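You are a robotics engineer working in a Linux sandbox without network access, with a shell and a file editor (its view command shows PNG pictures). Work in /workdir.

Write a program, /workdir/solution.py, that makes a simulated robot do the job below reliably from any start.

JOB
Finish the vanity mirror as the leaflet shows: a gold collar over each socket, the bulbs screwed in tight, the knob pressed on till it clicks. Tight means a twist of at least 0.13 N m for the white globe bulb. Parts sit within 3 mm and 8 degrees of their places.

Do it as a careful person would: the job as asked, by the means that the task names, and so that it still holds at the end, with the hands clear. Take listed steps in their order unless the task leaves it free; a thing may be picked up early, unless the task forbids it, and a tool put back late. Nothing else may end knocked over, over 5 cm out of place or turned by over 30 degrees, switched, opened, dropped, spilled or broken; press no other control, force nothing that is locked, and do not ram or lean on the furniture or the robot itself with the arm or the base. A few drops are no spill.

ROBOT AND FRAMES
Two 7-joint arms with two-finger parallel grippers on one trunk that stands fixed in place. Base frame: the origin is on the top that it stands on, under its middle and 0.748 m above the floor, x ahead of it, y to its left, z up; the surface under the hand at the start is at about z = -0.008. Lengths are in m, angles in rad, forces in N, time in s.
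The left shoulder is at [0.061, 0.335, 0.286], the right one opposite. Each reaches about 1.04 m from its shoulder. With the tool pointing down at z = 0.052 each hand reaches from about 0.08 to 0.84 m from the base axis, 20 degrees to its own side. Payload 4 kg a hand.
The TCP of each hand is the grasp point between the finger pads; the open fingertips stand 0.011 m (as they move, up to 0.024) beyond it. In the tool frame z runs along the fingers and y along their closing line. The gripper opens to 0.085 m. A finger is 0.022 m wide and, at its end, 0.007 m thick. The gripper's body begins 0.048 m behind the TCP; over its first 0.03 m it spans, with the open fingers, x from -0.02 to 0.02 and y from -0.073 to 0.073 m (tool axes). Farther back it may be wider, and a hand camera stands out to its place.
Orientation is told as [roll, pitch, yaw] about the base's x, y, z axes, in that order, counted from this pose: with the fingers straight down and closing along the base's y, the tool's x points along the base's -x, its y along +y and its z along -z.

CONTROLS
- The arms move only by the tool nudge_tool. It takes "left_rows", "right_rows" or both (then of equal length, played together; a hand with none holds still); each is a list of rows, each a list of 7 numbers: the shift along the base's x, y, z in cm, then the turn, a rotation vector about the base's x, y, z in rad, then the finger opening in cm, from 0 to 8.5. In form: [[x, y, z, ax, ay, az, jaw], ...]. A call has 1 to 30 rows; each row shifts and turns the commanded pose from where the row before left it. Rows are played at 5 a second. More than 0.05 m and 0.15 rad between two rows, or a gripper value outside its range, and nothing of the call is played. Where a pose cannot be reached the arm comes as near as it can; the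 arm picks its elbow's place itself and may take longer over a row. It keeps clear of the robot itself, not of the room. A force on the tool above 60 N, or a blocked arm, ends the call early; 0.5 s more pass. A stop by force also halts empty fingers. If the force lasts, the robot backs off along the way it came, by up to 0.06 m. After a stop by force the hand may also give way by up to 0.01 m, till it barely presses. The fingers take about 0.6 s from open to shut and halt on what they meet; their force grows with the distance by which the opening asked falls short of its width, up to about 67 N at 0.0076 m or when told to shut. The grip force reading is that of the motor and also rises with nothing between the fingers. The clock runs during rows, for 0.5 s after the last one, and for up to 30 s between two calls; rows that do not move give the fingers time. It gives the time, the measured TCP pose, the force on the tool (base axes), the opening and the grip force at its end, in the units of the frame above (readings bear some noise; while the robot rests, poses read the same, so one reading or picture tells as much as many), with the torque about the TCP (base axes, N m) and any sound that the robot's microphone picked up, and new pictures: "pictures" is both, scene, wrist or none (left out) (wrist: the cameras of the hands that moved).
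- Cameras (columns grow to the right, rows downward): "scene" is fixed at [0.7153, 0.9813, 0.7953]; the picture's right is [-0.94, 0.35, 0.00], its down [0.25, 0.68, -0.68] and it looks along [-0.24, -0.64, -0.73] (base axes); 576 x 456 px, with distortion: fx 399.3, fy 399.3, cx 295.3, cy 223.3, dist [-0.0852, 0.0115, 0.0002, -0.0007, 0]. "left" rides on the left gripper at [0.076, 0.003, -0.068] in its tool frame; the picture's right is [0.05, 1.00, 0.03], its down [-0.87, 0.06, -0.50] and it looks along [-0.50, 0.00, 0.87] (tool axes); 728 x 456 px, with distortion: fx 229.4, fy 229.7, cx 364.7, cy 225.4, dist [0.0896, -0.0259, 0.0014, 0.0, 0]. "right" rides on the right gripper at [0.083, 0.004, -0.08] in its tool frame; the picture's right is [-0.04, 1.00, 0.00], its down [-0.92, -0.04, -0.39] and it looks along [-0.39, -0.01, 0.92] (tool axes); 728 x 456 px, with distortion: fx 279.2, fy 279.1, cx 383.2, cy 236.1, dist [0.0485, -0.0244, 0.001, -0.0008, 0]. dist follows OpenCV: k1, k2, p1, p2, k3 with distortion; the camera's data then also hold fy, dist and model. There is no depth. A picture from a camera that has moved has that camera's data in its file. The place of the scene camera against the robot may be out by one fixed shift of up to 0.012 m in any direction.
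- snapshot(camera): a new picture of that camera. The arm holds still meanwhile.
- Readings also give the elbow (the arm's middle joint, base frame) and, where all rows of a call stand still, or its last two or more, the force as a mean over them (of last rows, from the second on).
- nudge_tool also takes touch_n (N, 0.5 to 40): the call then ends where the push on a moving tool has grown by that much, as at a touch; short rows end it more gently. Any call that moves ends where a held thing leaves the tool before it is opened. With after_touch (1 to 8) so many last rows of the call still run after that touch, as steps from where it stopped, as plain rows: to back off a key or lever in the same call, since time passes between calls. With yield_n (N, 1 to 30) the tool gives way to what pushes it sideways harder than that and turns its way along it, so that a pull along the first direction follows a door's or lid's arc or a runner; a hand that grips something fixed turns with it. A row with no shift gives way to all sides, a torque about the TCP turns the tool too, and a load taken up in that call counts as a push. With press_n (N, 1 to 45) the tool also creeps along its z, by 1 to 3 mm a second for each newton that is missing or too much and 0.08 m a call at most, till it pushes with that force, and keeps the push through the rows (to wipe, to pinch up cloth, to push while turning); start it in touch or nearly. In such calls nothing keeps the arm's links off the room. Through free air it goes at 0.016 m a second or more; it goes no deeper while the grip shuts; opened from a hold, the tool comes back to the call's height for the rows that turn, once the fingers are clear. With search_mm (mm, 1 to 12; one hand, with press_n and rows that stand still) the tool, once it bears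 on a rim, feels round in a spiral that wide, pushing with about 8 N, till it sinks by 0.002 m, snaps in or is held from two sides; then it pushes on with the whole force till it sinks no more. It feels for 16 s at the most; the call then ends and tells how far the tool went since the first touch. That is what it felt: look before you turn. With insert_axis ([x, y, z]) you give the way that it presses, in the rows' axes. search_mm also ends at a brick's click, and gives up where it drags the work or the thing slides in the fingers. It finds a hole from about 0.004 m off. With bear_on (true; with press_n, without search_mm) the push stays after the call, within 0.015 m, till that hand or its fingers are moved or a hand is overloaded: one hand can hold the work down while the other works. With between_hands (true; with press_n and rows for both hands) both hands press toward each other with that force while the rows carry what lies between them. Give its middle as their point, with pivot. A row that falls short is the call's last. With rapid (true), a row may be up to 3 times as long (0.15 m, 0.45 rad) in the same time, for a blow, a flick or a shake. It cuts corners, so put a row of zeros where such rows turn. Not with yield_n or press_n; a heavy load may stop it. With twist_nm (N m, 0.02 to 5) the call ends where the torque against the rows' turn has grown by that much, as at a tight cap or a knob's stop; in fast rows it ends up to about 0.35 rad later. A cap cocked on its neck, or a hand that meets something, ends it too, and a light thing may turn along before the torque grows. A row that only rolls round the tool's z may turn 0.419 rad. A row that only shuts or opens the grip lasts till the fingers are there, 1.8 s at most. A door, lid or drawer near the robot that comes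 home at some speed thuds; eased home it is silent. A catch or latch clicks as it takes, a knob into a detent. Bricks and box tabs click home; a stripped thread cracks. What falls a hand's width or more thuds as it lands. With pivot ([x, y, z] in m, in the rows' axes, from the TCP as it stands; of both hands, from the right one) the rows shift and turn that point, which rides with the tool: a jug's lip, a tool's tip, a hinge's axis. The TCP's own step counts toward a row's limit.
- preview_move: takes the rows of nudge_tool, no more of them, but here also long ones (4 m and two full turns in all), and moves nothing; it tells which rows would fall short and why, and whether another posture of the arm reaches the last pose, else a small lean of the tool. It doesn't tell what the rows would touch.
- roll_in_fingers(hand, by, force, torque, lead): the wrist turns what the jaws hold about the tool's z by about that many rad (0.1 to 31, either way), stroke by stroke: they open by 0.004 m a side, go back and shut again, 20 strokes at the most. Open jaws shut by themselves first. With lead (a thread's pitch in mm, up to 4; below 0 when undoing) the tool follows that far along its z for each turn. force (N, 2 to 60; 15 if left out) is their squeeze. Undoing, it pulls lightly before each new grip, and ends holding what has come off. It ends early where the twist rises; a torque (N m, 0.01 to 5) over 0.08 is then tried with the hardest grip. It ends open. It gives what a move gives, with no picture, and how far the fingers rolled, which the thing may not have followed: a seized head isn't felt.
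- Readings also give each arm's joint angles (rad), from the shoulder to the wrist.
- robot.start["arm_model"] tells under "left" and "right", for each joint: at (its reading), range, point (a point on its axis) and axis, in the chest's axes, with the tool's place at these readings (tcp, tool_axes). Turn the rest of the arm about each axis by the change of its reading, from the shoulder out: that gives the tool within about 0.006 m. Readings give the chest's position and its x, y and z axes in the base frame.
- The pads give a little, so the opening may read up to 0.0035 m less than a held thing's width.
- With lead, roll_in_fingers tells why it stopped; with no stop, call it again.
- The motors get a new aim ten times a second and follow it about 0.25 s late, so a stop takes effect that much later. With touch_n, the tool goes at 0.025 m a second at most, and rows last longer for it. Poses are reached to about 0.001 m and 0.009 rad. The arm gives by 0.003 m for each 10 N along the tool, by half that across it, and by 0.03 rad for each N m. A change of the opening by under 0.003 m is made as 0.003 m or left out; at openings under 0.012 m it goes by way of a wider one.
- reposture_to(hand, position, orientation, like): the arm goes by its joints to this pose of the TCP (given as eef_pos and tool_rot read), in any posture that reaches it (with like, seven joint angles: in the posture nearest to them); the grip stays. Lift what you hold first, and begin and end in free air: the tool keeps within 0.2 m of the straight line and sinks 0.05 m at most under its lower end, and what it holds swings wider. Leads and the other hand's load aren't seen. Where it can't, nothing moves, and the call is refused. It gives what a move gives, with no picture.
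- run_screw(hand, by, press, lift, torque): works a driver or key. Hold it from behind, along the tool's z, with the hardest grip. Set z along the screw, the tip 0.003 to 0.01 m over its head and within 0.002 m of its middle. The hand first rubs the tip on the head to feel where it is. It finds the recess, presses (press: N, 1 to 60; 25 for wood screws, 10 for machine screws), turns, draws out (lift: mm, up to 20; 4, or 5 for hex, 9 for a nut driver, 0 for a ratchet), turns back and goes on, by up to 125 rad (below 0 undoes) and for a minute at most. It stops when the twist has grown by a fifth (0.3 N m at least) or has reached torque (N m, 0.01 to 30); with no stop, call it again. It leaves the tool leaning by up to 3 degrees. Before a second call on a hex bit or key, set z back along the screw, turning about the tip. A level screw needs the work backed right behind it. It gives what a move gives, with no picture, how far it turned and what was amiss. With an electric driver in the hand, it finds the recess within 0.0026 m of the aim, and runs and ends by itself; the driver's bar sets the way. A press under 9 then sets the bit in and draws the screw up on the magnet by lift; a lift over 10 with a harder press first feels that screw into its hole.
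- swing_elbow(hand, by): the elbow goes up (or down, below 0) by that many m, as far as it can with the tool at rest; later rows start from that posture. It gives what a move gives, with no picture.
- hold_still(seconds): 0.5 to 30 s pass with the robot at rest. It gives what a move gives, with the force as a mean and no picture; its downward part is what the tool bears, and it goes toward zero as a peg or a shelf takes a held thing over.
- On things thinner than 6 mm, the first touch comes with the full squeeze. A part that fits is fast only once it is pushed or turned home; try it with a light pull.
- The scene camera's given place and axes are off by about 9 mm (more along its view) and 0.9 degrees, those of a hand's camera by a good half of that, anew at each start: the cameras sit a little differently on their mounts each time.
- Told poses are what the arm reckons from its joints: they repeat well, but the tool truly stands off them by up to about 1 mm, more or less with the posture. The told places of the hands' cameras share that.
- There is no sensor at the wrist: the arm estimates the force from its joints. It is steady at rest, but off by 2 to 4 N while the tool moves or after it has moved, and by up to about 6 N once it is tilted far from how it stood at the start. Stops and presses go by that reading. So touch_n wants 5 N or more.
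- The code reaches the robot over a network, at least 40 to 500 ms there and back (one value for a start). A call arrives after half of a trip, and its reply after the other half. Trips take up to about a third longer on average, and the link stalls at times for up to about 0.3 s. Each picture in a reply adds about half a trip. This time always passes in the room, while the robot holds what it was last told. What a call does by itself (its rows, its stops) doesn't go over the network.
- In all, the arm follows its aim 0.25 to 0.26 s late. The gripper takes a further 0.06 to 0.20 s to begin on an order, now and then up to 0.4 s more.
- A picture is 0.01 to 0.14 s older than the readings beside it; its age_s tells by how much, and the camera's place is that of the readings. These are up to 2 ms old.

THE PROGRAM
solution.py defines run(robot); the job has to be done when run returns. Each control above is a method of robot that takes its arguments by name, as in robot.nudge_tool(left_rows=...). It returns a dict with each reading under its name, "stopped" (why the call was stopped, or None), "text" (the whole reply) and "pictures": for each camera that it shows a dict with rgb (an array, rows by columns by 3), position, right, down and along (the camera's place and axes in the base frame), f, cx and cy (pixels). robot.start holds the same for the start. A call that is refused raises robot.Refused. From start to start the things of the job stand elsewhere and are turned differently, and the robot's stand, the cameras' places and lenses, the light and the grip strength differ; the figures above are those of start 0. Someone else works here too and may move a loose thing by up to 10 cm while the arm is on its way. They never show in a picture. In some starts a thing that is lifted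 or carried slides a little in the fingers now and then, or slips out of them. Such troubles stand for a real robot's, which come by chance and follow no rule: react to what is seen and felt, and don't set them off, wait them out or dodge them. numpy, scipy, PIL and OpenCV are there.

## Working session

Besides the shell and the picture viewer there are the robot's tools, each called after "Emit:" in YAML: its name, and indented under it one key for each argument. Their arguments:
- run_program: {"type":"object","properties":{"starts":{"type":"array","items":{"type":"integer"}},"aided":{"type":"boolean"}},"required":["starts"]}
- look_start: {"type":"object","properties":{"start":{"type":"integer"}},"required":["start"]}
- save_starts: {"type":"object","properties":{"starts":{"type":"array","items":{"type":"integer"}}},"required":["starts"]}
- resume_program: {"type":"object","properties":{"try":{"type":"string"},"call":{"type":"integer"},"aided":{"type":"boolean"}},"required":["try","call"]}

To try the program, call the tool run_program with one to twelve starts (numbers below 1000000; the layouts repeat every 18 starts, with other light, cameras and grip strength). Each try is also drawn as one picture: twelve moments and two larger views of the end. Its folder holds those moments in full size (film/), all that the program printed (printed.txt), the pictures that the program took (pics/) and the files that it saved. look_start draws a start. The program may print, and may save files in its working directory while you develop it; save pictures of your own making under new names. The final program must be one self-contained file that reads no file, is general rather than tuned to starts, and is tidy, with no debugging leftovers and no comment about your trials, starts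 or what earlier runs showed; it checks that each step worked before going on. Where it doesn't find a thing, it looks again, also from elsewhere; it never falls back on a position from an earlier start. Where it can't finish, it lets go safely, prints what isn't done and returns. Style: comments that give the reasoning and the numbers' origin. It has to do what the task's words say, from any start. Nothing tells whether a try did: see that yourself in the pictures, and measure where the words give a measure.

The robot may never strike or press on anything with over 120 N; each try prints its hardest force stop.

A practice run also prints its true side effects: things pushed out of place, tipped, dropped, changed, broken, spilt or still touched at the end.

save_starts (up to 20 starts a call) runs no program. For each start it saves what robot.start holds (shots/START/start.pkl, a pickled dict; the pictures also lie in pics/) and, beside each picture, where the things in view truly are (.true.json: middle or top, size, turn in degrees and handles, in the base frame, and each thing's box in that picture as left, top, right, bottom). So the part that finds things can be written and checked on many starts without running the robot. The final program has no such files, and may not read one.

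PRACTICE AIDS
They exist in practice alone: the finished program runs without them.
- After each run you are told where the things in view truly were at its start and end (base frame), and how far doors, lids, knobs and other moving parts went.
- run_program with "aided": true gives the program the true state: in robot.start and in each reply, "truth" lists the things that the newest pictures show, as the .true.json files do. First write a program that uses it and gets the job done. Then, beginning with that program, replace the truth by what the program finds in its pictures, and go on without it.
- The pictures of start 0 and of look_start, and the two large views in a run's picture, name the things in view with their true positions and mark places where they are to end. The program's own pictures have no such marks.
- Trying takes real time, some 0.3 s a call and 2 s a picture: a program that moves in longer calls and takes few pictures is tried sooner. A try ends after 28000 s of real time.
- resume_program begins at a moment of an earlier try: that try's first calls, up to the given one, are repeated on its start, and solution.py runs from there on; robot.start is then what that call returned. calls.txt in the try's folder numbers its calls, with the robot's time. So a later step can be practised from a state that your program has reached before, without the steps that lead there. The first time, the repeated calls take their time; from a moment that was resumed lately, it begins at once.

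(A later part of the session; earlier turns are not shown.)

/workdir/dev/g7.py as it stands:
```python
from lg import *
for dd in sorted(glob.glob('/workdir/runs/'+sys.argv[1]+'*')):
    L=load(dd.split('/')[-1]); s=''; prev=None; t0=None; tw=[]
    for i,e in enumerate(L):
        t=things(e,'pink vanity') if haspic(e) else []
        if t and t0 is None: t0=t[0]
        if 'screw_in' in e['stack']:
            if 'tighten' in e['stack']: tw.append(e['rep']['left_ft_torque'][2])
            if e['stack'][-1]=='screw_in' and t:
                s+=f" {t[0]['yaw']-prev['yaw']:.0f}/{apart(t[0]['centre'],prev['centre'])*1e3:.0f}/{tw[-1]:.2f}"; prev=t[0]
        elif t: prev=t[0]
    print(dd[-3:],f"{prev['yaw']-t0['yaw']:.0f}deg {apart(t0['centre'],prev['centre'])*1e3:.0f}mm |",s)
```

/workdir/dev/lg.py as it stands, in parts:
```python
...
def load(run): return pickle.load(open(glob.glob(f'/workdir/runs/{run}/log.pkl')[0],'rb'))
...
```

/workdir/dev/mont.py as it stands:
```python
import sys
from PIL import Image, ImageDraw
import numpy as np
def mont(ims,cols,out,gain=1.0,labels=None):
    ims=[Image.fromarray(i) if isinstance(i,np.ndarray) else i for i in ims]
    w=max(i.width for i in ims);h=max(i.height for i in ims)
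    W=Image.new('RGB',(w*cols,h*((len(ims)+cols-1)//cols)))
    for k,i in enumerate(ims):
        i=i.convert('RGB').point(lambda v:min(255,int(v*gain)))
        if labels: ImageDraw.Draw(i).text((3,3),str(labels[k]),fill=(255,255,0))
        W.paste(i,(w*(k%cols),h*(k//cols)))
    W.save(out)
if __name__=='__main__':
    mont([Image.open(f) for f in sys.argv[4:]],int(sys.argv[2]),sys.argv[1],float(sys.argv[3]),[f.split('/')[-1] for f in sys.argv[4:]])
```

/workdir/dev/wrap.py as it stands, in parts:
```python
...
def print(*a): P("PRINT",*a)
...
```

```bash
cd /workdir; wc -l src/*.py; cd dev; python3 g7.py 025
```

```text
   461 src/p1.py
   182 src/p2.py
   648 src/p3.py
  1291 src/sol.py
  2582 total
146 -8deg 5mm |  -1/3/0.72 -1/3/0.51 -1/4/0.53 -2/4/0.72 -1/4/0.60 -1/2/0.47
150 1deg 6mm |  1/1/0.54 -1/1/0.61 0/2/0.54 0/1/0.58 0/1/0.61 0/2/0.51
152 0deg 2mm |  0/1/0.52 0/0/0.61 0/0/0.72 0/1/0.67 0/0/0.55 0/0/0.52
153 -1deg 9mm |  0/1/0.54 0/0/0.57 0/1/0.52 -1/2/0.49 -1/2/0.53 0/1/0.47
154 -1deg 4mm |  0/1/0.57 0/1/0.65 0/1/0.57 0/0/0.68 0/0/0.56 0/0/0.59
155 -2deg 9mm |  -1/1/0.52 -1/3/0.70 0/4/0.67 0/1/0.46 0/0/0.57 0/1/0.51
156 -19deg 13mm |  -3/4/0.54 -2/2/0.49 -3/11/0.48 -4/6/0.33 -3/7/0.53 -4/9/0.39
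157 -1deg 10mm |  -1/3/0.53 0/1/0.52 0/1/0.61 0/1/0.63 0/1/0.64 0/1/0.71
```

```bash
cd /workdir; cat src/p3.py
```

```text
def clearance(pose, points, obstacles):
    """The least gap between points of the hand and obstacles: posts of x, y, top, radius."""
    points = pose.carrying(points)[:, None]
    return np.maximum(apart(points, obstacles) - obstacles[:, 3],
                      points[..., 2] - obstacles[:, 2]).min(initial=1.0)


def posts(tops, radius):
    tops = np.reshape(tops, (-1, 3))
    return np.c_[tops, np.full(len(tops), radius)]


# ---------------------------------------------------------------------------------- the job

YAWS = np.radians(np.arange(-400, 60, 5))       # the last joint's turn, at any bearing
LEANS = np.linspace(-0.45, 0.45, 19)            # with more, the camera would meet the bulbs
PADS = 10 * MM * UP                             # their middle, in the tool's axes
WORK_AREA = 0.45        # round the mirror: the trays reach to 0.35, and a part may be moved by 0.1
PINK_ENOUGH = 0.12      # the least likeness of a mirror: about half of what it usually shows
PRESENT = 0.52          # share of an outline; of chance edges within 1.5 mm, 0.47 lie within 0.7

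# Feeling a part in, in mm: how far off its chamfer still guides it; how far the fingers go on
# beyond its seat in case it has slid up in them, short of meeting the mirror; and how much too
# high it may stand and count as in.  That is under half of the lowest rim, 7.5 mm, but more for
# a bulb, which stands up to 1.7 mm higher on a long thread.
FEEL = {COLLAR: (1.2, 0.5, 3.2), KNOB: (0.8, 3, 3.2), BULB: (4, 8, 4.6)}

# The mirror lies loose and would spin at about 0.1 N m, less than tight.  Pressed on the table
# through the bulb with this many N it holds about 0.5 N m, so it needs no second hand.
PRESS = 24
TIGHT = 0.45            # N m: the task's 0.13, and four times the 0.08 that the reading scatters by


class Missing(Setback):
    """A part is nowhere to be seen, so starting over is of no use."""


class Job:
    """What is known of the work so far, and the steps that finish it."""

    def __init__(self, robot):
        self.robot = robot
        self.arm = Arm(robot)
        self.mirror = None
        self.camera = (self.arm.view().eye - self.arm.tcp) @ self.arm.axes      # tool's axes
        self.loose = {COLLAR: [], KNOB: [], BULB: []}       # where parts were last seen
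        self.trays = {}                                     # where each kind lay at first
        self.tried = []                                     # where the hand has gone for one
        self.seated = set()                                 # (shape, socket) that are on
        self.done = set()                                   # those that are also fast and checked
        self.upset = False                                  # whether the last step went wrong
        self.origin = None                                  # the pose that took the held part
        self.hang = 0.03                                    # how far things stand under the TCP
        self.turned = np.zeros(6)                           # how far each bulb is screwed in
        self.threads = []                                   # the same, of those that are tight

    # What is where

    def seat(self, shape, socket):
        """Where the middle of a part belongs."""
        if shape is KNOB:
            return self.mirror.point(SHAFT, NUT_TOP + KNOB.half_height)
        if shape is COLLAR:
            return self.mirror.point(SOCKETS[socket], FACE + COLLAR.half_height)
        sunk = self.turned[socket] / (2 * np.pi) * PITCH
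        return self.mirror.point(SOCKETS[socket], max(GLOBE_LOOSE - sunk, GLOBE_TIGHT))

    def obstacles(self, more=(), but=None):
        """The mirror and all known parts as posts, leaving out what stands at but."""
        scale = self.mirror.scale
        parts = [(shape, place) for shape, places in self.loose.items() for place in places]
        parts += [(shape, self.seat(shape, socket)) for shape, socket in self.seated] + list(more)
        things = [posts(place + shape.half_height * scale * UP, shape.radius * scale)
                  for shape, place in parts if but is None or apart(place, but) > 15 * MM]
        face = np.mgrid[-120:121:15, -110:111:13.75].reshape(2, -1).T * MM
        return np.vstack(things + [posts(self.mirror.point(face, FACE), 11 * MM * scale),
                                   posts(self.mirror.point(SOCKETS, SOCKET_TOP), 11 * MM * scale)])

    def hand_points(self, opening):
        """The corners of fingers, links and camera that would touch first, in the tool's axes."""
        tip, pad = fingertip(opening), opening / 2
        fingers = [[x * half, side * (pad + out), tip - back]
                   for half, out, back in np.array([[11, -1, 0], [11, 2, 0], [11, 5, 0], [11, 7, 0],
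                                                    [13, 15, 19], [18, 28, 42]]) * MM
                   for x in np.linspace(-1, 1, 7) for side in (-1, 1)]
        return np.vstack([fingers, grid(self.camera + 0.02 * UP, 0.03, 0.015).reshape(-1, 3)])

    # Getting about

    def choose(self, poses, lift=0.0, opening=None, obstacles=None, side=np.zeros(3)):
        """The best reachable pose and the room that it leaves round the hand.

        Up to 5 mm, room counts most; then little lean, the camera on the given side and a
        short turn.  The costs are in units of room.
        """
        def cost(pose):
            return MM * (8 * abs(pose.lean) + 3 * heading(pose.yaw) @ side
                         + 0.3 * abs(pose.yaw - self.arm.aim.yaw))

        enough = 5 * MM
        best, best_score, best_room = None, -np.inf, 0.0
        for pose in sorted(poses, key=cost):
            if enough - cost(pose) <= best_score:
                break
            if pose.reachable() and pose.shifted(lift * UP).reachable():
                room = enough
                if obstacles is not None:
                    room = min(room, clearance(pose, self.hand_points(opening), obstacles))
                if room - cost(pose) > best_score:
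                    best, best_score, best_room = pose, room - cost(pose), room
        if best is None:
            raise Setback("out of reach")
        return best, best_room

    def travel(self, goal, look=False):
        """Goes to a pose by way of a height at which fingers and load pass over everything."""
        safe = self.obstacles()[:, 2].max() + 12 * MM + self.hang if self.mirror else 0.0
        corners = [pose.at_height(safe) for pose in (self.arm.aim, goal) if pose.tcp[2] < safe]
        self.arm.move(*(pose.within_reach() for pose in corners), goal, look=look)
        self.arm.take_stock()

    def rise(self):
        """Lifts the hand to 0.2, twice as high as the work; if empty, it opens out of the view."""
        self.travel(self.arm.aim.at_height(max(self.arm.aim.tcp[2], 0.2)).within_reach())
        if self.origin is None:
            self.arm.grip(OPEN)

    def look_at(self, place, distance, yaws=YAWS, leans=LEANS):
        """A view with place in the middle of what the fingers leave free of the picture."""
        point = self.camera + distance * unit(np.array([-0.15, 0, 1]))
        poses = [Pose.putting(point, place, yaw, lean) for yaw in yaws for lean in leans]
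        if not any(pose.reachable() for pose in poses):
            poses = [pose.within_reach() for pose in poses]
        self.travel(self.choose(poses)[0], look=True)
        return self.arm.view()

    def overviews(self, place):
        """Six views from above the leaflet's top; each spot within 0.4 m shows in two or more."""
        self.rise()
        return [self.look_at(place, 0.4, [bearing(place) - turn])
                for turn in np.linspace(0.8, 5.4, 6)]

    # Finding the mirror

    def first_views(self):
        """Views in which to seek the mirror; those that need no move come first."""
        yield self.arm.view()
        yield View(self.robot.snapshot(camera="scene")["pictures"]["scene"])
        for angle in (0.3, 1.0, -0.3):
            yield from self.overviews(SHOULDER * [1, 1, 0] + 0.35 * heading(angle))

    def find_mirror(self):
        middle = np.array([*SHOULDER[:2], TABLE_GUESS]) + 0.4 * heading(0.0)
        for view in self.first_views():
            guess, score = spot_mirror(view, middle, 0.6)
            place = guess.point((0, 0), 0)
            # What seems to lie out of the arm's range is the leaflet's drawing of the mirror.
            if score > PINK_ENOUGH and apart(place, SHOULDER) < 0.63 and self.measure_mirror(place):
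                return
        raise Setback("the mirror was not found")

    def measure_mirror(self, middle):
        """Calibrates on the mirror that seems to lie at middle, and notes the parts round it."""
        views = self.overviews(middle + FACE * UP)
        guess, score, view = max(((*spot_mirror(view, middle, 0.35), view) for view in views),
                                 key=lambda spotted: spotted[1])
        if score < PINK_ENOUGH:
            return False
        guess, _ = fit_frame(view, guess, 16 * MM, 0.1)
        face = guess.point((0, 0), SOCKET_TOP)
        # From 0.22 all six bores just fit in the picture.
        stances = ((4.4, 0.45), (4.4, 0), (2.8, 0), (2.8, 0.45), (1.2, 0.45), (1.2, 0))
        close = [self.look_at(face, 0.22, [bearing(face) - turn], LEANS[LEANS >= lean])
                 for turn, lean in stances]
        result = calibrate(views + close, guess)
        if result is None:
            return False
        self.mirror, self.arm.mount = result
        self.camera = (self.arm.view().eye - self.arm.tcp) @ self.arm.axes
        self.loose = self.parts_in(views, face, WORK_AREA)
        self.trays = {shape: np.median(places, 0) for shape, places in self.loose.items() if places}
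        return True

    def track_mirror(self, view):
        """Follows the mirror, which slides at a touch; gives the sockets that the view shows."""
        mirror, share = fit_frame(view, self.mirror, 8 * MM)
        if share < 0.3:                 # one side of the frame is a quarter, and does not fix it
            mirror = self.mirror
        found = {}
        for socket, xy in enumerate(SOCKETS):
            marks = [] if (BULB, socket) in self.seated else [(BORE, BORE_TOP)]
            # The contact in a bore may gleam and spoil its outline; the collar then stands in.
            if marks and (COLLAR, socket) in self.seated:
                marks.append((COLLAR, FACE + COLLAR.half_height))
            for shape, height in marks:
                place = find_near(view, shape, mirror.scale, mirror.point(xy, height), 6 * MM)
                if place is not None:
                    found[socket] = place * [1, 1, 0]
                    break
        if found:
            seen, xy = np.array(list(found.values())), SOCKETS[list(found)]
            a, b = mirror.point(xy, 0) - mirror.point(xy.mean(0), 0), seen - seen.mean(0)
            turn = np.arctan2(np.cross(a, b)[:, 2].sum(), (a * b).sum() + 1e-9)
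            mirror = mirror.turned(turn, xy.mean(0))
            mirror = mirror.shifted(seen.mean(0) - mirror.point(xy.mean(0), 0))
        self.mirror = mirror
        return found

    def survey(self, over=None):
        """Finds the mirror and the loose parts anew, from above the mirror or another place."""
        middle, yaws = self.mirror.point((0, 0), 0), self.mirror.yaw + np.arange(-0.8, 0.81, 0.05)
        views = self.overviews(middle + FACE * UP if over is None else over)
        fits = [(*fit_frame(view, guess, 12 * MM), view) for view in views for guess in
                (self.mirror, spot_mirror(view, middle, 0.3, self.mirror.scale, yaws)[0])]
        mirror, share, view = max(fits, key=lambda fit: fit[1])
        if share > 0.6:                 # from up here most of the frame has to show
            self.mirror = mirror
            self.track_mirror(view)
        self.loose = self.parts_in(views, middle, WORK_AREA)

    # Finding parts

    def resting_places(self, shape, middle, half):
        """A grid of the places round middle where such a part could lie."""
        places = grid(middle, half, 2 * MM)
        ground = np.where(self.mirror.covers(places), FACE, TRAY_FLOOR)
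        height = GLOBE_IN_TRAY if shape is BULB else ground + shape.half_height
        places[..., 2] = self.mirror.level(height)
        return places

    def parts_in(self, views, middle, half):
        """The loose parts round middle, the clearest of each shape first.

        Of several views, two have to agree, and half of those that cover the place.  That rules
        out the leaflet's drawings and the hand's reflection, which seem to lie elsewhere in each.
        """
        scale, parts = self.mirror.scale, {shape: [] for shape in self.loose}
        eye = np.mean([view.eye for view in views], 0)
        # What lies in line with a known part is that part, taken for one of another height.
        taken = [self.seat(*part) for part in self.seated]
        for shape in parts:
            places = self.resting_places(shape, middle, half)
            sightings = [find_shapes(view, shape, scale, places) for view in views]
            for _, place in sorted(sum(sightings, []), key=lambda pair: -pair[0]):
                votes = sum(any(apart(place, other) < shape.radius / 2 for _, other in found)
                            for found in sightings)
                covering = sum(np.isfinite(likeness(view, shape, scale, place[None])[0])
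                               for view in views)
                if (votes >= max(min(2, len(views)), covering / 2)
                        and apart(place, self.mirror.point((0, 0), 0)) < WORK_AREA
                        and all(np.linalg.norm(np.cross(unit(place - eye), other - eye))
                                > shape.radius for other in taken)):
                    parts[shape].append(place)
                    taken.append(place)
        return parts

    def next_part(self, shape):
        """The clearest loose part not yet tried; if none is known, looks for one.

        It looks from above the mirror and the trays: only there is the air known to be free.
        """
        for kind in (None, *sorted(self.trays, key=lambda other: other is not shape)):
            if not self.loose[shape]:
                self.survey(self.trays.get(kind))
        if not self.loose[shape]:
            raise Missing(f"no loose {shape.name} is in sight")
        return min(self.loose[shape],
                   key=lambda place: sum(apart(place, other) < 0.02 for other in self.tried))

    # Picking up

    def plan_grasp(self, shape, place, obstacles, shallow=False):
        """A pose that holds the part, and the room that the open fingers have there.

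        The grip is as deep as can be, so that a part may slide in it without falling.
        """
        opening, half = self.arm.opening, shape.half_height * self.mirror.scale
        poses = []
        for lean in LEANS:
            if shape is BULB:
                point, height = PADS, 0.0
            else:
< truncated lines 285-337 >
...m.aim.tcp[2] - 5 * MM))
        short = arm.lower(grasp)
        if short > 3 * MM:
            raise Setback(f"the fingers met something beside the {shape.name}")
        if short:
            arm.move(arm.aim.shifted(MM * UP))          # else they would scrape as they close
        arm.grip(width - 8 * MM)
        if abs(arm.width - width + MM) > 2.5 * MM:      # the pads give by up to 3.5 mm
            raise Setback(f"the fingers did not close on the {shape.name}")
        if cornered:
            # Above the rims the fingers get only the part's top, too little to carry it by.
            away = unit((place - walls[:, :3].mean(0)) * [1, 1, 0])
            arm.move(arm.aim.shifted(14 * MM * away + MM * UP).within_reach(), step=3 * MM)
            raise Setback(f"the {shape.name} had to be drawn out of a corner first")
        self.loose[shape] = [other for other in self.loose[shape] if other is not expected]
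        self.origin = arm.aim
        return (found - arm.tcp) @ arm.axes * [1, 0, 1]

    # Putting on

    def line_up(self, shape, socket, held, entry):
        """Looks past the held part at its seat; gives the pose that would put it there."""
        arm = self.arm
        arm.move(arm.aim.shifted(25 * MM * UP), step=8 * MM)
        for aside in (0, 0.015, -0.015):
            seat = self.seat(shape, socket)
            # With the camera over the mirror, the picture shows the glass and other sockets too.
            # A bulb is viewed along its row instead, where its thread stands out against pink.
            side = unit((self.mirror.point((0, 0), 0) - seat) * [1, 1, 0])
            if shape is BULB:
                side = heading(self.mirror.yaw + np.pi / 2) * (1 if SOCKETS[socket, 1] > 0 else -1)
            pose, _ = self.choose([Pose.putting(held, seat, yaw, self.origin.lean)
                                   for yaw in YAWS],
                                  0.06, arm.width + 8 * MM, self.obstacles(but=seat), side)
            back = pose.axes @ [-5 * MM, aside, -45 * MM]
            self.travel(pose.shifted(entry * UP + back).within_reach(), look=True)
            if not arm.holding:
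                raise Setback(f"the {shape.name} slipped out of the fingers")
            view = arm.view()
            found = self.track_mirror(view)
            # Its own socket tells best where a part goes; else it takes several of the others.
            if socket in found or len(found) >= (2 if shape is KNOB else 4):
                seat, shift, tilt = self.seat(shape, socket), np.zeros(3), 0.0
                seat[:2] = found.get(socket, seat)[:2]
                if shape is BULB:
                    shift, tilt = find_slide(view, self.mirror.scale, arm.tcp + arm.axes @ held,
                                             pose.yaw)
                return Pose.putting(held + shift @ arm.axes, seat, pose.yaw, pose.lean, -tilt)
            self.survey()
        raise Setback(f"the seat of the {shape.name} is not in sight")

    def feel_in(self, shape, pose, entry):
        """Lowers the held part by touch; where it lands on the rim, tries ever wider round it."""
        arm = self.arm
        stride, beyond, slack = MM * np.array(FEEL[shape])
        offsets = [np.zeros(3), *np.vstack([n * stride * ring(6 * n) for n in (1, 2, 3, 4)
                                            if n * stride < 0.01])]
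        rim, short, lowest = 0.0, entry + 5 * MM, (np.inf, None)
        while offsets:
            offset = offsets.pop(0)
            arm.move(pose.shifted(offset + (max(entry, short) + 3 * MM) * UP), step=15 * MM)
            touched = arm.move(pose.shifted(offset - beyond * UP), step=1.5 * MM, touch_n=TOUCH)
            if shape is BULB and not touched:
                raise Setback("the bulb is not held with its thread down")
            short = arm.tcp[2] - pose.tcp[2]
            # It is in if it got to its seat, or well below where the rim was felt.  If it has
            # left the fingers, it may be in as well; the check that follows will tell.
            if short < max(slack, rim - 0.6 * entry) or not arm.holding:
                return
            rim = min(max(rim, short), entry + 6 * MM)
            if short < lowest[0]:
                lowest = (short, offset)
            if lowest[0] < rim - 0.6 * entry:           # an earlier spot was right after all
                offsets.insert(0, lowest[1])
                lowest = (np.inf, None)
        raise Setback(f"the {shape.name} does not go on")

    def put_on(self, shape, socket, held):
        """Carries the held part to its seat and leaves it there."""
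        foot = self.mirror.scale * (STEM if shape is BULB else shape.half_height)
        self.hang = held[2] + foot
        # How far above its seat the part first meets the socket or shaft.
        entry = (self.mirror.level(SHAFT_TOP if shape is KNOB else SOCKET_TOP) + foot
                 - self.seat(shape, socket)[2])
        self.feel_in(shape, self.line_up(shape, socket, held, entry), entry)
        self.let_go()
        self.seated.add((shape, socket))

    def let_go(self):
        self.arm.grip(self.arm.width + 9 * MM)
        self.origin, self.hang = None, 0.03

    def check_seated(self, shape, socket):
        """Gives the part's place; where shadow or gleam leave doubt, looks from elsewhere."""
        arm = self.arm
        for turn in (None, 1.2, 3.1, 5.0):
            seat = self.seat(shape, socket)
            if turn is None and np.linalg.norm(arm.tcp - seat) < 0.04:
                arm.move(arm.aim.shifted(0.05 * UP).within_reach(), look=True)
            else:
                self.look_at(seat, 0.2, YAWS if turn is None else [bearing(seat) - turn])
            view = arm.view()
            self.track_mirror(view)
            seat = self.seat(shape, socket)
            place, share = fit_shape([view], shape, self.mirror.scale, seat)
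            if share > PRESENT and apart(place, seat) < 2.5 * MM:       # the task allows 3 mm
                return place
        if shape is BULB and self.turned[socket] > 0:
            return seat                 # its thread holds it; the fingers will tell if not
        self.seated.discard((shape, socket))
        raise Setback(f"the {shape.name} does not sit right")

    def press_knob(self):
        """Presses with shut fingers, 5 N more each time, but short of the robot's stop at 60 N."""
        arm = self.arm
        top = self.seat(KNOB, None) + KNOB.half_height * self.mirror.scale * UP
        pose, _ = self.choose([Pose.putting(fingertip(0) * UP, top, yaw) for yaw in YAWS])
        arm.grip(0.0)
        self.travel(pose.shifted(15 * MM * UP))
        arm.move(pose.shifted(-2 * MM * UP), step=1.5 * MM, touch_n=TOUCH)
        while not arm.snaps and arm.push < 48 and arm.tcp[2] > pose.tcp[2] - 8 * MM:
            arm.move(arm.aim.shifted(-2 * MM * UP), step=MM)
        arm.move(pose.shifted(15 * MM * UP), step=10 * MM)
        if not arm.snaps:
            raise Setback("the knob did not click")

    # Screwing in

    def bear_down(self):
        """Presses on the held bulb; arm and pads give 1 mm for 2 to 3 N."""
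        for _ in range(4):
            missing = PRESS - self.arm.push
            if missing < 4:
                return
            self.arm.move(self.arm.aim.shifted(-missing / 2.6 * MM * UP), step=3 * MM)
        raise Setback("the bulb gives way")

    def ease_off(self):
        """Takes the push off first, so that the hand does not jump down as it opens."""
        self.arm.move(self.arm.aim.at_height(self.arm.tcp[2]), step=3 * MM)
        self.arm.grip(self.arm.width + 11 * MM)

    def regrip(self, socket, yaw):
        """Turns the open hand back to yaw and takes the bulb again, with the hardest grip."""
        self.arm.move(replace(self.arm.aim, yaw=yaw), turn=0.4)
        self.arm.grip(0.0)
        if abs(self.arm.width - 2 * BULB.radius * self.mirror.scale) > 4 * MM:
            self.turned[socket] = 0.0
            raise Setback("the fingers did not close on the bulb")

    def turn_in(self, socket, angle, rate, **options):
        """Turns the held bulb clockwise, following its thread down; True if that was stopped."""
        self.bear_down()
        aim = self.arm.aim
        sink = angle / (2 * np.pi) * PITCH * self.mirror.scale
        stopped = self.arm.move(replace(aim, yaw=aim.yaw - angle).shifted(-sink * UP), turn=rate,
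                                **options)
        self.turned[socket] += aim.yaw - self.arm.aim.yaw
        return stopped

    def mirror_followed(self, socket, most):
        """Whether the last picture shows the mirror turned along with the bulb, by up to most."""
        view, before = self.arm.view(), self.mirror
        mirror, share = max((fit_frame(view, before.turned(-angle, SOCKETS[socket]), 5 * MM)
                             for angle in np.arange(0, most + 0.04, 0.04)), key=lambda fit: fit[1])
        # The bulbs may hide all but one side of the frame, which gives its turn to about 0.01 rad.
        if share > 0.22 and before.yaw - mirror.yaw > 0.03:
            self.mirror = mirror
            self.turned[socket] -= before.yaw - mirror.yaw
        return self.mirror is not before

    def tighten(self, socket):
        """Turns on by half a degree at a time and reads the twist at rest; True if it is tight.

        A bulb that takes the pressed mirror round with it is tight too.
        """
        for step in range(7):
            self.turn_in(socket, 0.01, 0.015, look=step == 6)
            if self.arm.twist > TIGHT:
                return True
        return self.mirror_followed(socket, 0.08)

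    def run_down(self, socket, yaw):
        """Turns quickly, in long strokes, as far as the bulb is sure to run free.

        A thread is about 2.5 turns long at least, and those of one kit are alike.  The last
        0.6 rad are left out, as a stop comes up to 0.35 rad late at this speed.
        """
        free = min(self.threads, default=2.4 * 2 * np.pi) - 0.6
        while self.turned[socket] < free - 0.1:
            self.regrip(socket, yaw)
            stroke = min(4.8, free - self.turned[socket])       # the last joint's safe range
            if self.turn_in(socket, stroke, 0.4, twist_nm=TIGHT):
                free = 0.0
            self.ease_off()

    def creep_home(self, socket, yaw):
        """Turns slowly, a quarter radian between pictures, till the bulb is tight."""
        # Each stroke of 1.5 rad sweeps the camera over the glass.
        inward = unit((self.mirror.point((0, 0), 0) - self.seat(BULB, socket)) * [1, 1, 0])
        watching = max(yaw - np.arange(0, 3.3, 0.1), key=lambda y: -heading(y - 0.75) @ inward)
        for _ in range(8):
            self.regrip(socket, watching)
            for _ in range(6):
                # The guard lies just over the reading's scatter, so a stop still has to be tested.
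                stopped = self.turn_in(socket, 0.25, 0.02, twist_nm=0.3, look=True)
                if (self.mirror_followed(socket, 0.25) or stopped) and self.tighten(socket):
                    self.ease_off()
                    return
            self.ease_off()
        raise Setback("the bulb does not get tight")

    def back_out(self, socket, yaw):
        """Undoes a bulb that has jammed, so that it can settle straight again."""
        while self.turned[socket] > -0.5:
            self.regrip(socket, yaw - 2.4)
            self.turn_in(socket, -2.4, 0.2)
            self.ease_off()
        self.turned[socket] = 0.0

    def screw_in(self, socket, globe):
        """Takes the bulb that stands in a socket from straight above and turns it tight."""
        arm = self.arm
        # The strokes start just short of the last joint's stop.
        pose = Pose.putting(PADS, globe, bearing(globe) - 0.7)
        arm.opening = 2 * BULB.radius * self.mirror.scale + 10 * MM
        self.travel(pose.shifted(0.05 * UP))
        if arm.lower(pose) > 3 * MM:
            raise Setback("the fingers met something beside the bulb")
        self.run_down(socket, pose.yaw)
        self.creep_home(socket, pose.yaw)
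        if self.turned[socket] < 2 * np.pi:
            self.back_out(socket, pose.yaw)
            raise Setback("the bulb jammed in its first turn")
        self.threads.append(self.turned[socket])
        arm.move(arm.aim.shifted(0.05 * UP), look=True)
        self.track_mirror(arm.view())

    # The whole

    def fit(self, shape, socket):
        """Does what is left to do of one step."""
        if (shape, socket) not in self.seated:
            self.put_on(shape, socket, self.pick(shape))
        place = self.check_seated(shape, socket)
        if shape is KNOB:
            self.press_knob()
        elif shape is BULB:
            self.screw_in(socket, place)

    def put_back(self):
        """Empties the hand; a part that it still carries goes back to where it was."""
        arm = self.arm
        if arm.holding and self.origin is not None:
            self.travel(self.origin.shifted(25 * MM * UP))
            arm.lower(self.origin)
        if arm.holding or self.origin is not None:
            self.let_go()

    def attempt(self, shape, socket):
        """Tries a step up to five times; True if it is done."""
        self.done.discard((shape, socket))
        for _ in range(5):
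            try:
                if self.upset:
                    self.put_back()
                    self.survey()
                self.upset = False
                self.fit(shape, socket)
                self.done.add((shape, socket))
                return True
            except (Setback, self.robot.Refused) as setback:
                print(f"Setback: {setback}.")
                self.upset = True
                if isinstance(setback, Missing):
                    break
        return False

    def finish(self):
        """The leaflet's steps in their order."""
        self.find_mirror()
        for socket in range(6):
            self.attempt(COLLAR, socket)
        self.attempt(KNOB, None)
        for socket in range(6):
            # No collar goes over a bulb, so each is checked once more before its bulb goes in.
            if self.attempt(COLLAR, socket):
                self.attempt(BULB, socket)

    def withdraw(self):
        """Leaves the hand empty and well above the work."""
        self.put_back()
        self.rise()

    def report(self):
        """Prints what is not done."""
        wanted = ((COLLAR, 6, "collars put on"), (KNOB, 1, "knobs pressed on"),
                  (BULB, 6, "bulbs screwed in tight"))
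        for shape, count, step in wanted:
            done = sum(other is shape for other, _ in self.done)
            if done < count:
                print(f"Not done: only {done} of {count} {step}.")


def run(robot):
    job = Job(robot)
    for stage in (job.finish, job.withdraw):
        try:
            stage()
        except (Setback, robot.Refused) as setback:
            print(f"Gave up: {setback}.")
    job.report()
```

```bash
cd /workdir; sed -n 280,342p src/p3.py; cat src/p2.py
```

```text
        poses = []
        for lean in LEANS:
            if shape is BULB:
                point, height = PADS, 0.0
            else:
                # The fingertips go down till their lower corner is 2 mm over the ground.
                point, height = fingertip(opening) * UP, (2 + 11 * abs(np.sin(lean))) * MM - half
            if shallow:
                height = half - 5 * MM
            poses += [Pose.putting(point, place + height * UP, yaw, lean) for yaw in YAWS]
        return self.choose(poses, 0.06, opening, obstacles)

    def inspect(self, shape, expected):
        """Looks at a part from above; gives the view, its place, its neighbours and the rims."""
        view = self.look_at(expected, 0.2)
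        around = self.parts_in([view], expected, 0.13)
        place = min(around[shape], key=lambda other: apart(other, expected), default=None)
        if place is None or apart(place, expected) > 15 * MM:
            raise Setback(f"the {shape.name} is not where it was seen")
        parts = [(other, spot) for other, spots in around.items() for spot in spots]
        obstacles = self.obstacles(parts, but=place)
        scale, middle = self.mirror.scale, np.r_[place[:2], self.mirror.level(TRAY_RIM)]
        rims = [] if shape is BULB else find_rims(view, middle, shape.radius * scale, parts, scale)
        # A post of 1 m radius is as good as a straight wall.
        walls = posts([middle + (distance + 1) * direction for direction, distance in rims], 1.0)
        return view, place, obstacles[apart(obstacles, place) < 0.15], walls

    def confirm(self, shape, place, above):
        """The part's place by a last look from just over it: it may have been moved meanwhile.

        With the view from above, that also tells if it lies higher or lower than in its tray.
        """
        near, scale = self.arm.view(), self.mirror.scale
        found, _ = fit_shape([above, near], shape, scale, place, 3 * MM, 5 * MM)
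        # Two views agree to about 1 mm; the smaller their angle, the less that says of height.
        angle = np.linalg.norm(unit(place - above.eye) - unit(place - near.eye))
        start = found if abs(found[2] - place[2]) * angle > 1.2 * MM else place
        found, share = fit_shape([near], shape, scale, start, 3 * MM)
        if share < PRESENT or apart(found, place) > 3 * MM:
            raise Setback(f"the {shape.name} is not where it was seen")
        return found

    def pick(self, shape):
        """Grips a loose part of this shape; gives its place in the tool's axes."""
        arm, width = self.arm, 2 * shape.radius * self.mirror.scale
        expected = self.next_part(shape)
        self.tried.append(expected)
        above, place, neighbours, walls = self.inspect(shape, expected)
        # The parts lie close together, so the fingers open by only a few millimetres a side.
        arm.opening = width + (10 * MM if shape is BULB else 7 * MM)
        grasp, room = self.plan_grasp(shape, place, np.vstack([neighbours, walls]))
        cornered = room < -1.5 * MM and len(walls) > 0
        if cornered:
            grasp, _ = self.plan_grasp(shape, place, neighbours, shallow=True)
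        self.travel(grasp.shifted((shape.half_height + 22 * MM) * UP), look=True)
        found = self.confirm(shape, place, above)
        grasp = grasp.shifted(found - place)
        arm.move(grasp.at_height(arm.aim.tcp[2] - 5 * MM))
        short = arm.lower(grasp)
        if short > 3 * MM:
            raise Setback(f"the fingers met something beside the {shape.name}")
        if short:
            arm.move(arm.aim.shifted(MM * UP))          # else they would scrape as they close


# ---------------------------------------------------------------------------------- moving

# From the arm's model: the wrist lies 0.3095 behind the TCP and keeps between 0.243 and 0.735
# from the shoulder.  About a centimetre is left at either end.
SHOULDER = np.array([0.06, 0.33, 0.286])
WRIST = np.array([0, 0, -0.3095])
REACH = (0.255, 0.724)
OPEN = 0.085
TOUCH = 6                               # N; the force reading is off by up to 4 N in motion


class Setback(Exception):
    """A step went wrong and has to start over."""


def tool_axes(yaw, lean, roll):
    """The hand leans about its closing line, so that the pads stay square to upright parts.

    A positive lean raises the camera and puts the wrist on the side that yaw points to.  Roll
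    tips the closing line, to right a part that has tilted in the fingers.
    """
    return Rotation.from_euler("yxz", [lean, roll, yaw]).as_matrix() @ np.diag([-1.0, 1.0, -1.0])


def bearing(place):
    """The direction in which the arm points to get there."""
    return np.arctan2(place[1] - SHOULDER[1], place[0] - SHOULDER[0])


@dataclass(frozen=True)
class Pose:
    """A pose of the tool.  Its yaw is not wrapped round, so it also fixes the last joint's turn."""
    tcp: np.ndarray
    yaw: float
    lean: float = 0.0
    roll: float = 0.0

    @classmethod
    def putting(cls, point, place, yaw, lean=0.0, roll=0.0):
        """The pose that puts a point, given in the tool's axes, at a place."""
        return cls(place - tool_axes(yaw, lean, roll) @ point, yaw, lean, roll)

    @property
    def angles(self):
        return np.array([self.yaw, self.lean, self.roll])

    @cached_property
    def axes(self):
        return tool_axes(*self.angles)

    def carrying(self, points):
        return self.tcp + points @ self.axes.T

    def shifted(self, shift):
        return replace(self, tcp=self.tcp + shift)

    def at_height(self, z):
        return self.shifted((z - self.tcp[2]) * UP)

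    def reachable(self):
        wrist = self.carrying(WRIST)
        # The last joint is at its stop where the yaw equals the arm's bearing; how the elbow
        # swings moves that by some 0.3 rad.
        return (REACH[0] - MM < np.linalg.norm(wrist - SHOULDER) < REACH[1] + MM
                and 0.5 < bearing(wrist) - self.yaw < 2 * np.pi - 0.5)

    def within_reach(self):
        """This pose, moved level toward the shoulder or from it as far as the arm needs."""
        wrist = self.carrying(WRIST)
        near, far = np.sqrt(np.maximum(np.square(REACH) - (wrist[2] - SHOULDER[2]) ** 2, 0.03))
        radius = apart(wrist, SHOULDER)
        return self.shifted((np.clip(radius, near, far) - radius) * heading(bearing(wrist)))


class Arm:
    """The left arm.  Rows count from the commanded pose, which is not told, so it is tracked."""

    def __init__(self, robot):
        self.robot = robot
        self.reply = robot.start
        self.mount = np.zeros(6)
        self.opening = OPEN
        self.snaps = 0                  # how many the microphone has picked up
        self.aim = Pose(self.tcp, self.reply["left_tool_rot"][2], self.reply["left_tool_rot"][1])
        self.aim_axes = self.axes

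    @property
    def tcp(self):
        return np.array(self.reply["left_eef_pos"])

    @property
    def axes(self):
        turn = Rotation.from_euler("xyz", self.reply["left_tool_rot"])
        return turn.as_matrix() @ tool_axes(0, 0, 0)

    @property
    def width(self):
        return self.reply["left_gripper_width"]

    @property
    def holding(self):
        """Parts are gripped by asking for at least 8 mm less than their width."""
        return self.width > self.opening + 3.5 * MM

    @property
    def push(self):
        return self.reply["left_force"][2]

    @property
    def twist(self):
        return self.reply["left_ft_torque"][2]

    def view(self):
        """The picture that came with the last reply."""
        return View(self.reply["pictures"]["left"], self.mount, (self.tcp, self.axes, self.width))

    def send(self, rows, look=False, **guard):
        """Plays rows of shift and turn; guard holds the robot's stops by touch or twist."""
        rows = [[float(value) for value in (*row, self.opening * 100)] for row in rows]
        self.reply = self.robot.nudge_tool(left_rows=rows, pictures="wrist" if look else "none",
                                           **guard)
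        self.snaps += "snap" in str(self.reply.get("heard"))

    def grip(self, opening):
        self.opening = min(opening, OPEN)
        self.send(np.zeros((2, 6)))

    def take_stock(self):
        """Corrects the tracked command, at rest in free air; readings scatter 0.4 mm about it."""
        error = Rotation.from_matrix(self.axes @ self.aim_axes.T).as_rotvec()
        self.aim = self.aim.shifted(0.4 * (self.tcp - self.aim.tcp))
        self.aim_axes = Rotation.from_rotvec(0.4 * error).as_matrix() @ self.aim_axes

    def move(self, *goals, step=0.03, turn=0.14, look=False, **guard):
        """Goes through the goals by rows of step and turn; True if the guard stopped it."""
        path = [self.aim]
        for goal in goals:
            start = path[-1]
            shift, swing = goal.tcp - start.tcp, goal.angles - start.angles
            count = int(max(np.linalg.norm(shift) / step, np.linalg.norm(swing) / turn)) + 1
            between = [Pose(start.tcp + part * shift, *(start.angles + part * swing))
                       for part in np.arange(1, count) / count]
            path += [pose.within_reach() for pose in between] + [goal]
        if look:
            path += [path[-1]] * 2      # the arm has to be at rest for the picture
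        while path:
            poses, path = path[:30], path[30:]
            if self.play(poses, look and not path, guard):
                return True
        return False

    def lower(self, goal):
        """Goes down to goal unless something is in the way; gives how far short it ends.

        The force is only estimated, so a touch counts once it is felt twice at one height.
        """
        short = np.inf
        while self.move(goal, step=3 * MM, touch_n=TOUCH):
            before, short = short, self.tcp[2] - goal.tcp[2]
            if short > before - MM:
                return short
        return 0.0

    def play(self, poses, look, guard):
        """Goes through as many poses as one call takes; True if the guard stopped it."""
        rows, tcp, axes = [], self.aim.tcp, self.aim_axes
        for pose in poses:
            turn = Rotation.from_matrix(pose.axes @ axes.T).as_rotvec()
            rows.append([*(pose.tcp - tcp) * 100, *turn])
            tcp, axes = pose.tcp, pose.axes
        self.send(rows, look, **guard)
        if self.reply["stopped"] is None and apart(self.tcp, tcp) < 0.01:
            self.aim, self.aim_axes = poses[-1], axes
            return False
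        # After a stop the robot takes the pose that it has got to as the command.
        nearest = min(poses, key=lambda pose: abs(pose.axes - self.axes).sum())
        self.aim, self.aim_axes = replace(nearest, tcp=self.tcp), self.axes
        if not guard:
            raise Setback("the arm was stopped on its way")
        return True
```

```bash
cd /workdir/dev; cat a2.py g7.py; python3 a2.py 025_start156 385-420
```

```text
from lg import *
import sys
L=load(sys.argv[1])
for r in sys.argv[2:]:
  a,b=map(int,r.split('-'))
  for i in range(a,b+1):
    e=L[i]; t=things(e,'pink') if haspic(e) else []
    print(line(i,e),[(x['centre'][:2],x['yaw']) for x in t])
from lg import *
for dd in sorted(glob.glob('/workdir/runs/'+sys.argv[1]+'*')):
    L=load(dd.split('/')[-1]); s=''; prev=None; t0=None; tw=[]
    for i,e in enumerate(L):
        t=things(e,'pink vanity') if haspic(e) else []
        if t and t0 is None: t0=t[0]
        if 'screw_in' in e['stack']:
            if 'tighten' in e['stack']: tw.append(e['rep']['left_ft_torque'][2])
            if e['stack'][-1]=='screw_in' and t:
                s+=f" {t[0]['yaw']-prev['yaw']:.0f}/{apart(t[0]['centre'],prev['centre'])*1e3:.0f}/{tw[-1]:.2f}"; prev=t[0]
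        elif t: prev=t[0]
    print(dd[-3:],f"{prev['yaw']-t0['yaw']:.0f}deg {apart(t0['centre'],prev['centre'])*1e3:.0f}mm |",s)
385 ease_off [328.4 520.8  78.7] y1.402 F[-0.4  1.3  0.9] T0.03 w48.4 g0   []
386 regrip [327.6 521.3  78.5] y-0.080 F[-0.5  0.5  1.8] T-0.03 w48.4 g0   []
387 regrip [327.6 521.2  78.9] y-0.080 F[-0.3 -0.1  4.8] T-0.02 w35.6 g76   []
388 bear_down [327.6 521.2  78.8] y-0.080 F[-2.6 -3.1 23.7] T-0.04 w35.6 g76   []
389 turn_in [329.2 521.6  76.7] y1.405 F[-3.4  0.8 24.7] T0.01 w35.6 g76   []
390 ease_off [329.1 521.6  76.7] y1.405 F[-0.4  1.7  7.5] T-0.02 w35.6 g77   []
391 ease_off [329.2 521.6  76.7] y1.405 F[-0.4  1.4  2.4] T0.00 w46.4 g0   []
392 regrip [328.5 521.3  75.1] y-0.079 F[-0.3  0.5  2. ] T-0.09 w46.4 g0   []
393 regrip [327.6 521.3  75.2] y-0.079 F[0.  1.3 2.4] T-0.07 w36.8 g78   []
394 bear_down [327.5 521.4  75.2] y-0.079 F[-3.9 -2.4 27.1] T-0.09 w36.4 g79   []
395 turn_in [328.1 521.9  74.5] y-1.335 F[-3.8  1.6 24.2] T-0.03 w36.8 g79   []
396 ease_off [327.6 521.3  74.7] y-1.337 F[0.2 3.  6.6] T-0.03 w36.8 g79   []
397 ease_off [327.3 521.   74.6] y-1.337 F[ 0.4 -0.2  1.1] T-0.05 w48.4 g0   []
398 regrip [327.6 521.3  72.7] y-2.285 F[-1.1  0.6 -0.5] T-0.06 w48.4 g0   []
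399 regrip [328.1 520.8  73. ] y-2.281 F[-2.1  0.1  0.6] T-0.04 w36.4 g79   []
400 bear_down [328.1 520.8  72.9] y-2.283 F[-5.8 -2.4 22.5] T-0.04 w36.8 g79   []
401 turn_in [328.3 521.2  72.9] y-2.527 F[-2.2 -0.4 22.5] T-0.02 w36.8 g79   [([0.453, 0.539], -132.0)]
402 turn_in [328.8 521.7  72.8] y-2.772 F[-4.2 -0.6 24.1] T-0.04 w36.4 g79   [([0.454, 0.539], -132.0)]
403 turn_in [329.2 521.5  72.9] y-2.885 F[0.1 0.2 2.7] T-0.15 w37.2 g79 STOP  [([0.454, 0.537], -133.0)]
404 bear_down [329.6 522.2  72.7] y-2.878 F[-3.9 -0.4 21.4] T-0.21 w36.8 g79   []
405 turn_in [329.6 522.3  72.7] y-2.878 F[-3.5  0.  20.9] T-0.22 w36.4 g78   []
406 turn_in [329.7 522.3  72.7] y-2.885 F[-2.8 -1.  21.6] T-0.04 w36.4 g79   []
407 turn_in [329.7 522.3  72.7] y-2.894 F[-2.8 -0.3 21.1] T0.01 w36.4 g79   []
408 turn_in [330.4 522.8  72.7] y-2.899 F[-3.  -0.9 21.4] T0.26 w36.4 g78   []
409 turn_in [330.4 523.2  72.7] y-2.902 F[-1.8 -1.9 21.6] T0.29 w36.4 g79   []
410 turn_in [330.5 523.3  72.7] y-2.911 F[-1.3 -0.5 21. ] T0.39 w36.4 g78   []
411 turn_in [330.4 523.2  72.7] y-2.922 F[-1.  -0.2 20.4] T0.33 w36.4 g78   [([0.456, 0.535], -135.0)]
412 ease_off [329.1 522.6  72.9] y-2.932 F[1.4 2.8 1.5] T0.15 w36.8 g78   []
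413 ease_off [328.7 521.9  72.7] y-2.941 F[1.4 0.5 1.4] T-0.10 w48.4 g0   []
414 screw_in [329.1 522.  122.6] y-2.941 F[0.2 0.  2. ] T-0.10 w48.4 g0   [([0.455, 0.533], -136.0)]
415 travel [347.1 449.4 159.1] y-2.960 F[-0.6  1.3  1.1] T-0.23 w48.4 g0   [([0.455, 0.533], -136.0)]
416 travel [300.1 269.2 169.9] y-2.962 F[-0.2  1.9  1.1] T-0.13 w48.4 g0   [([0.455, 0.533], -136.0)]
417 travel [339.8 284.2  95.1] y-2.971 F[-1.3  0.9  0.9] T-0.18 w48.4 g0   [([0.455, 0.533], -136.0)]
418 pick [339.3 283.9  90. ] y-2.969 F[-0.9  2.4  2.4] T-0.08 w48.4 g0   []
419 pick [339.8 284.6  52.8] y-2.971 F[0.6 1.7 3.9] T0.00 w48.4 g0   []
420 pick [339.9 284.7  53. ] y-2.969 F[0.3 1.1 3.9] T-0.01 w36.4 g42   []
```

```bash
cd /workdir/dev; cat > g8.py <<'E'
from lg import *
for dd in sorted(glob.glob('/workdir/runs/'+sys.argv[1]+'*')):
    L=load(dd.split('/')[-1])
    bd=[e['rep']['left_force'][2] for e in L if e['stack'][-1]=='bear_down']
    ti=[e['rep']['left_force'][2] for e in L if e['stack'][-1]=='turn_in' and e['rep']['stopped'] is None]
    lat=[np.hypot(*e['rep']['left_force'][:2]) for e in L if e['stack'][-1]=='turn_in']
    g=[e['rep']['left_gripper_force'] for e in L if e['stack'][-1]=='turn_in']
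    if bd: print(dd[-3:],len(bd),'bear %.0f..%.0f'%(min(bd),max(bd)),'turn %.0f..%.0f'%(min(ti),max(ti)),'lat %.0f'%max(lat),'grip %.0f'%np.median(g))
E
python3 g8.py "02[345]"
```

```text
Traceback (most recent call last):
  File "/workdir/dev/g8.py", line 4, in <module>
    bd=[e['rep']['left_force'][2] for e in L if e['stack'][-1]=='bear_down']
                                                ~~~~~~~~~~^^^^
IndexError: list index out of range
```

```bash
cd /workdir/dev; sed -i "s/e\['stack'\]\[-1\]=='\([a-z_]*\)'/e['stack'][-1:]==['\1']/g" g8.py; python3 g8.py "02[345]"
```

```text
133 74 bear 13..25 turn 19..25 lat 9 grip 73
134 80 bear 14..25 turn 19..25 lat 10 grip 82
135 83 bear 12..24 turn 18..25 lat 10 grip 36
136 86 bear 14..29 turn 17..27 lat 7 grip 91
137 71 bear 12..25 turn 18..25 lat 12 grip 56
138 73 bear 15..27 turn 19..27 lat 7 grip 68
139 82 bear 14..24 turn 19..26 lat 10 grip 81
140 85 bear 13..24 turn 18..25 lat 11 grip 60
141 91 bear 12..24 turn 18..24 lat 12 grip 48
142 71 bear 13..24 turn 18..25 lat 10 grip 44
134 86 bear 13..24 turn 18..25 lat 10 grip 81
143 91 bear 12..24 turn 18..27 lat 10 grip 65
144 76 bear 14..24 turn 16..27 lat 8 grip 97
145 69 bear 14..24 turn 19..25 lat 12 grip 78
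146 67 bear 13..26 turn 18..26 lat 8 grip 51
147 80 bear 12..24 turn 19..27 lat 13 grip 72
148 63 bear 15..25 turn 17..26 lat 7 grip 77
149 93 bear 12..24 turn 19..25 lat 10 grip 82
150 69 bear 14..27 turn 16..26 lat 10 grip 55
151 77 bear 13..25 turn 17..28 lat 8 grip 58
146 77 bear 14..25 turn 18..27 lat 7 grip 51
150 87 bear 14..25 turn 18..28 lat 11 grip 55
152 72 bear 13..24 turn 19..24 lat 11 grip 75
153 86 bear 13..24 turn 17..26 lat 13 grip 66
154 82 bear 12..28 turn 19..28 lat 12 grip 58
155 74 bear 13..25 turn 17..24 lat 12 grip 30
156 73 bear 14..27 turn 17..26 lat 6 grip 75
157 94 bear 14..27 turn 18..27 lat 10 grip 44
```

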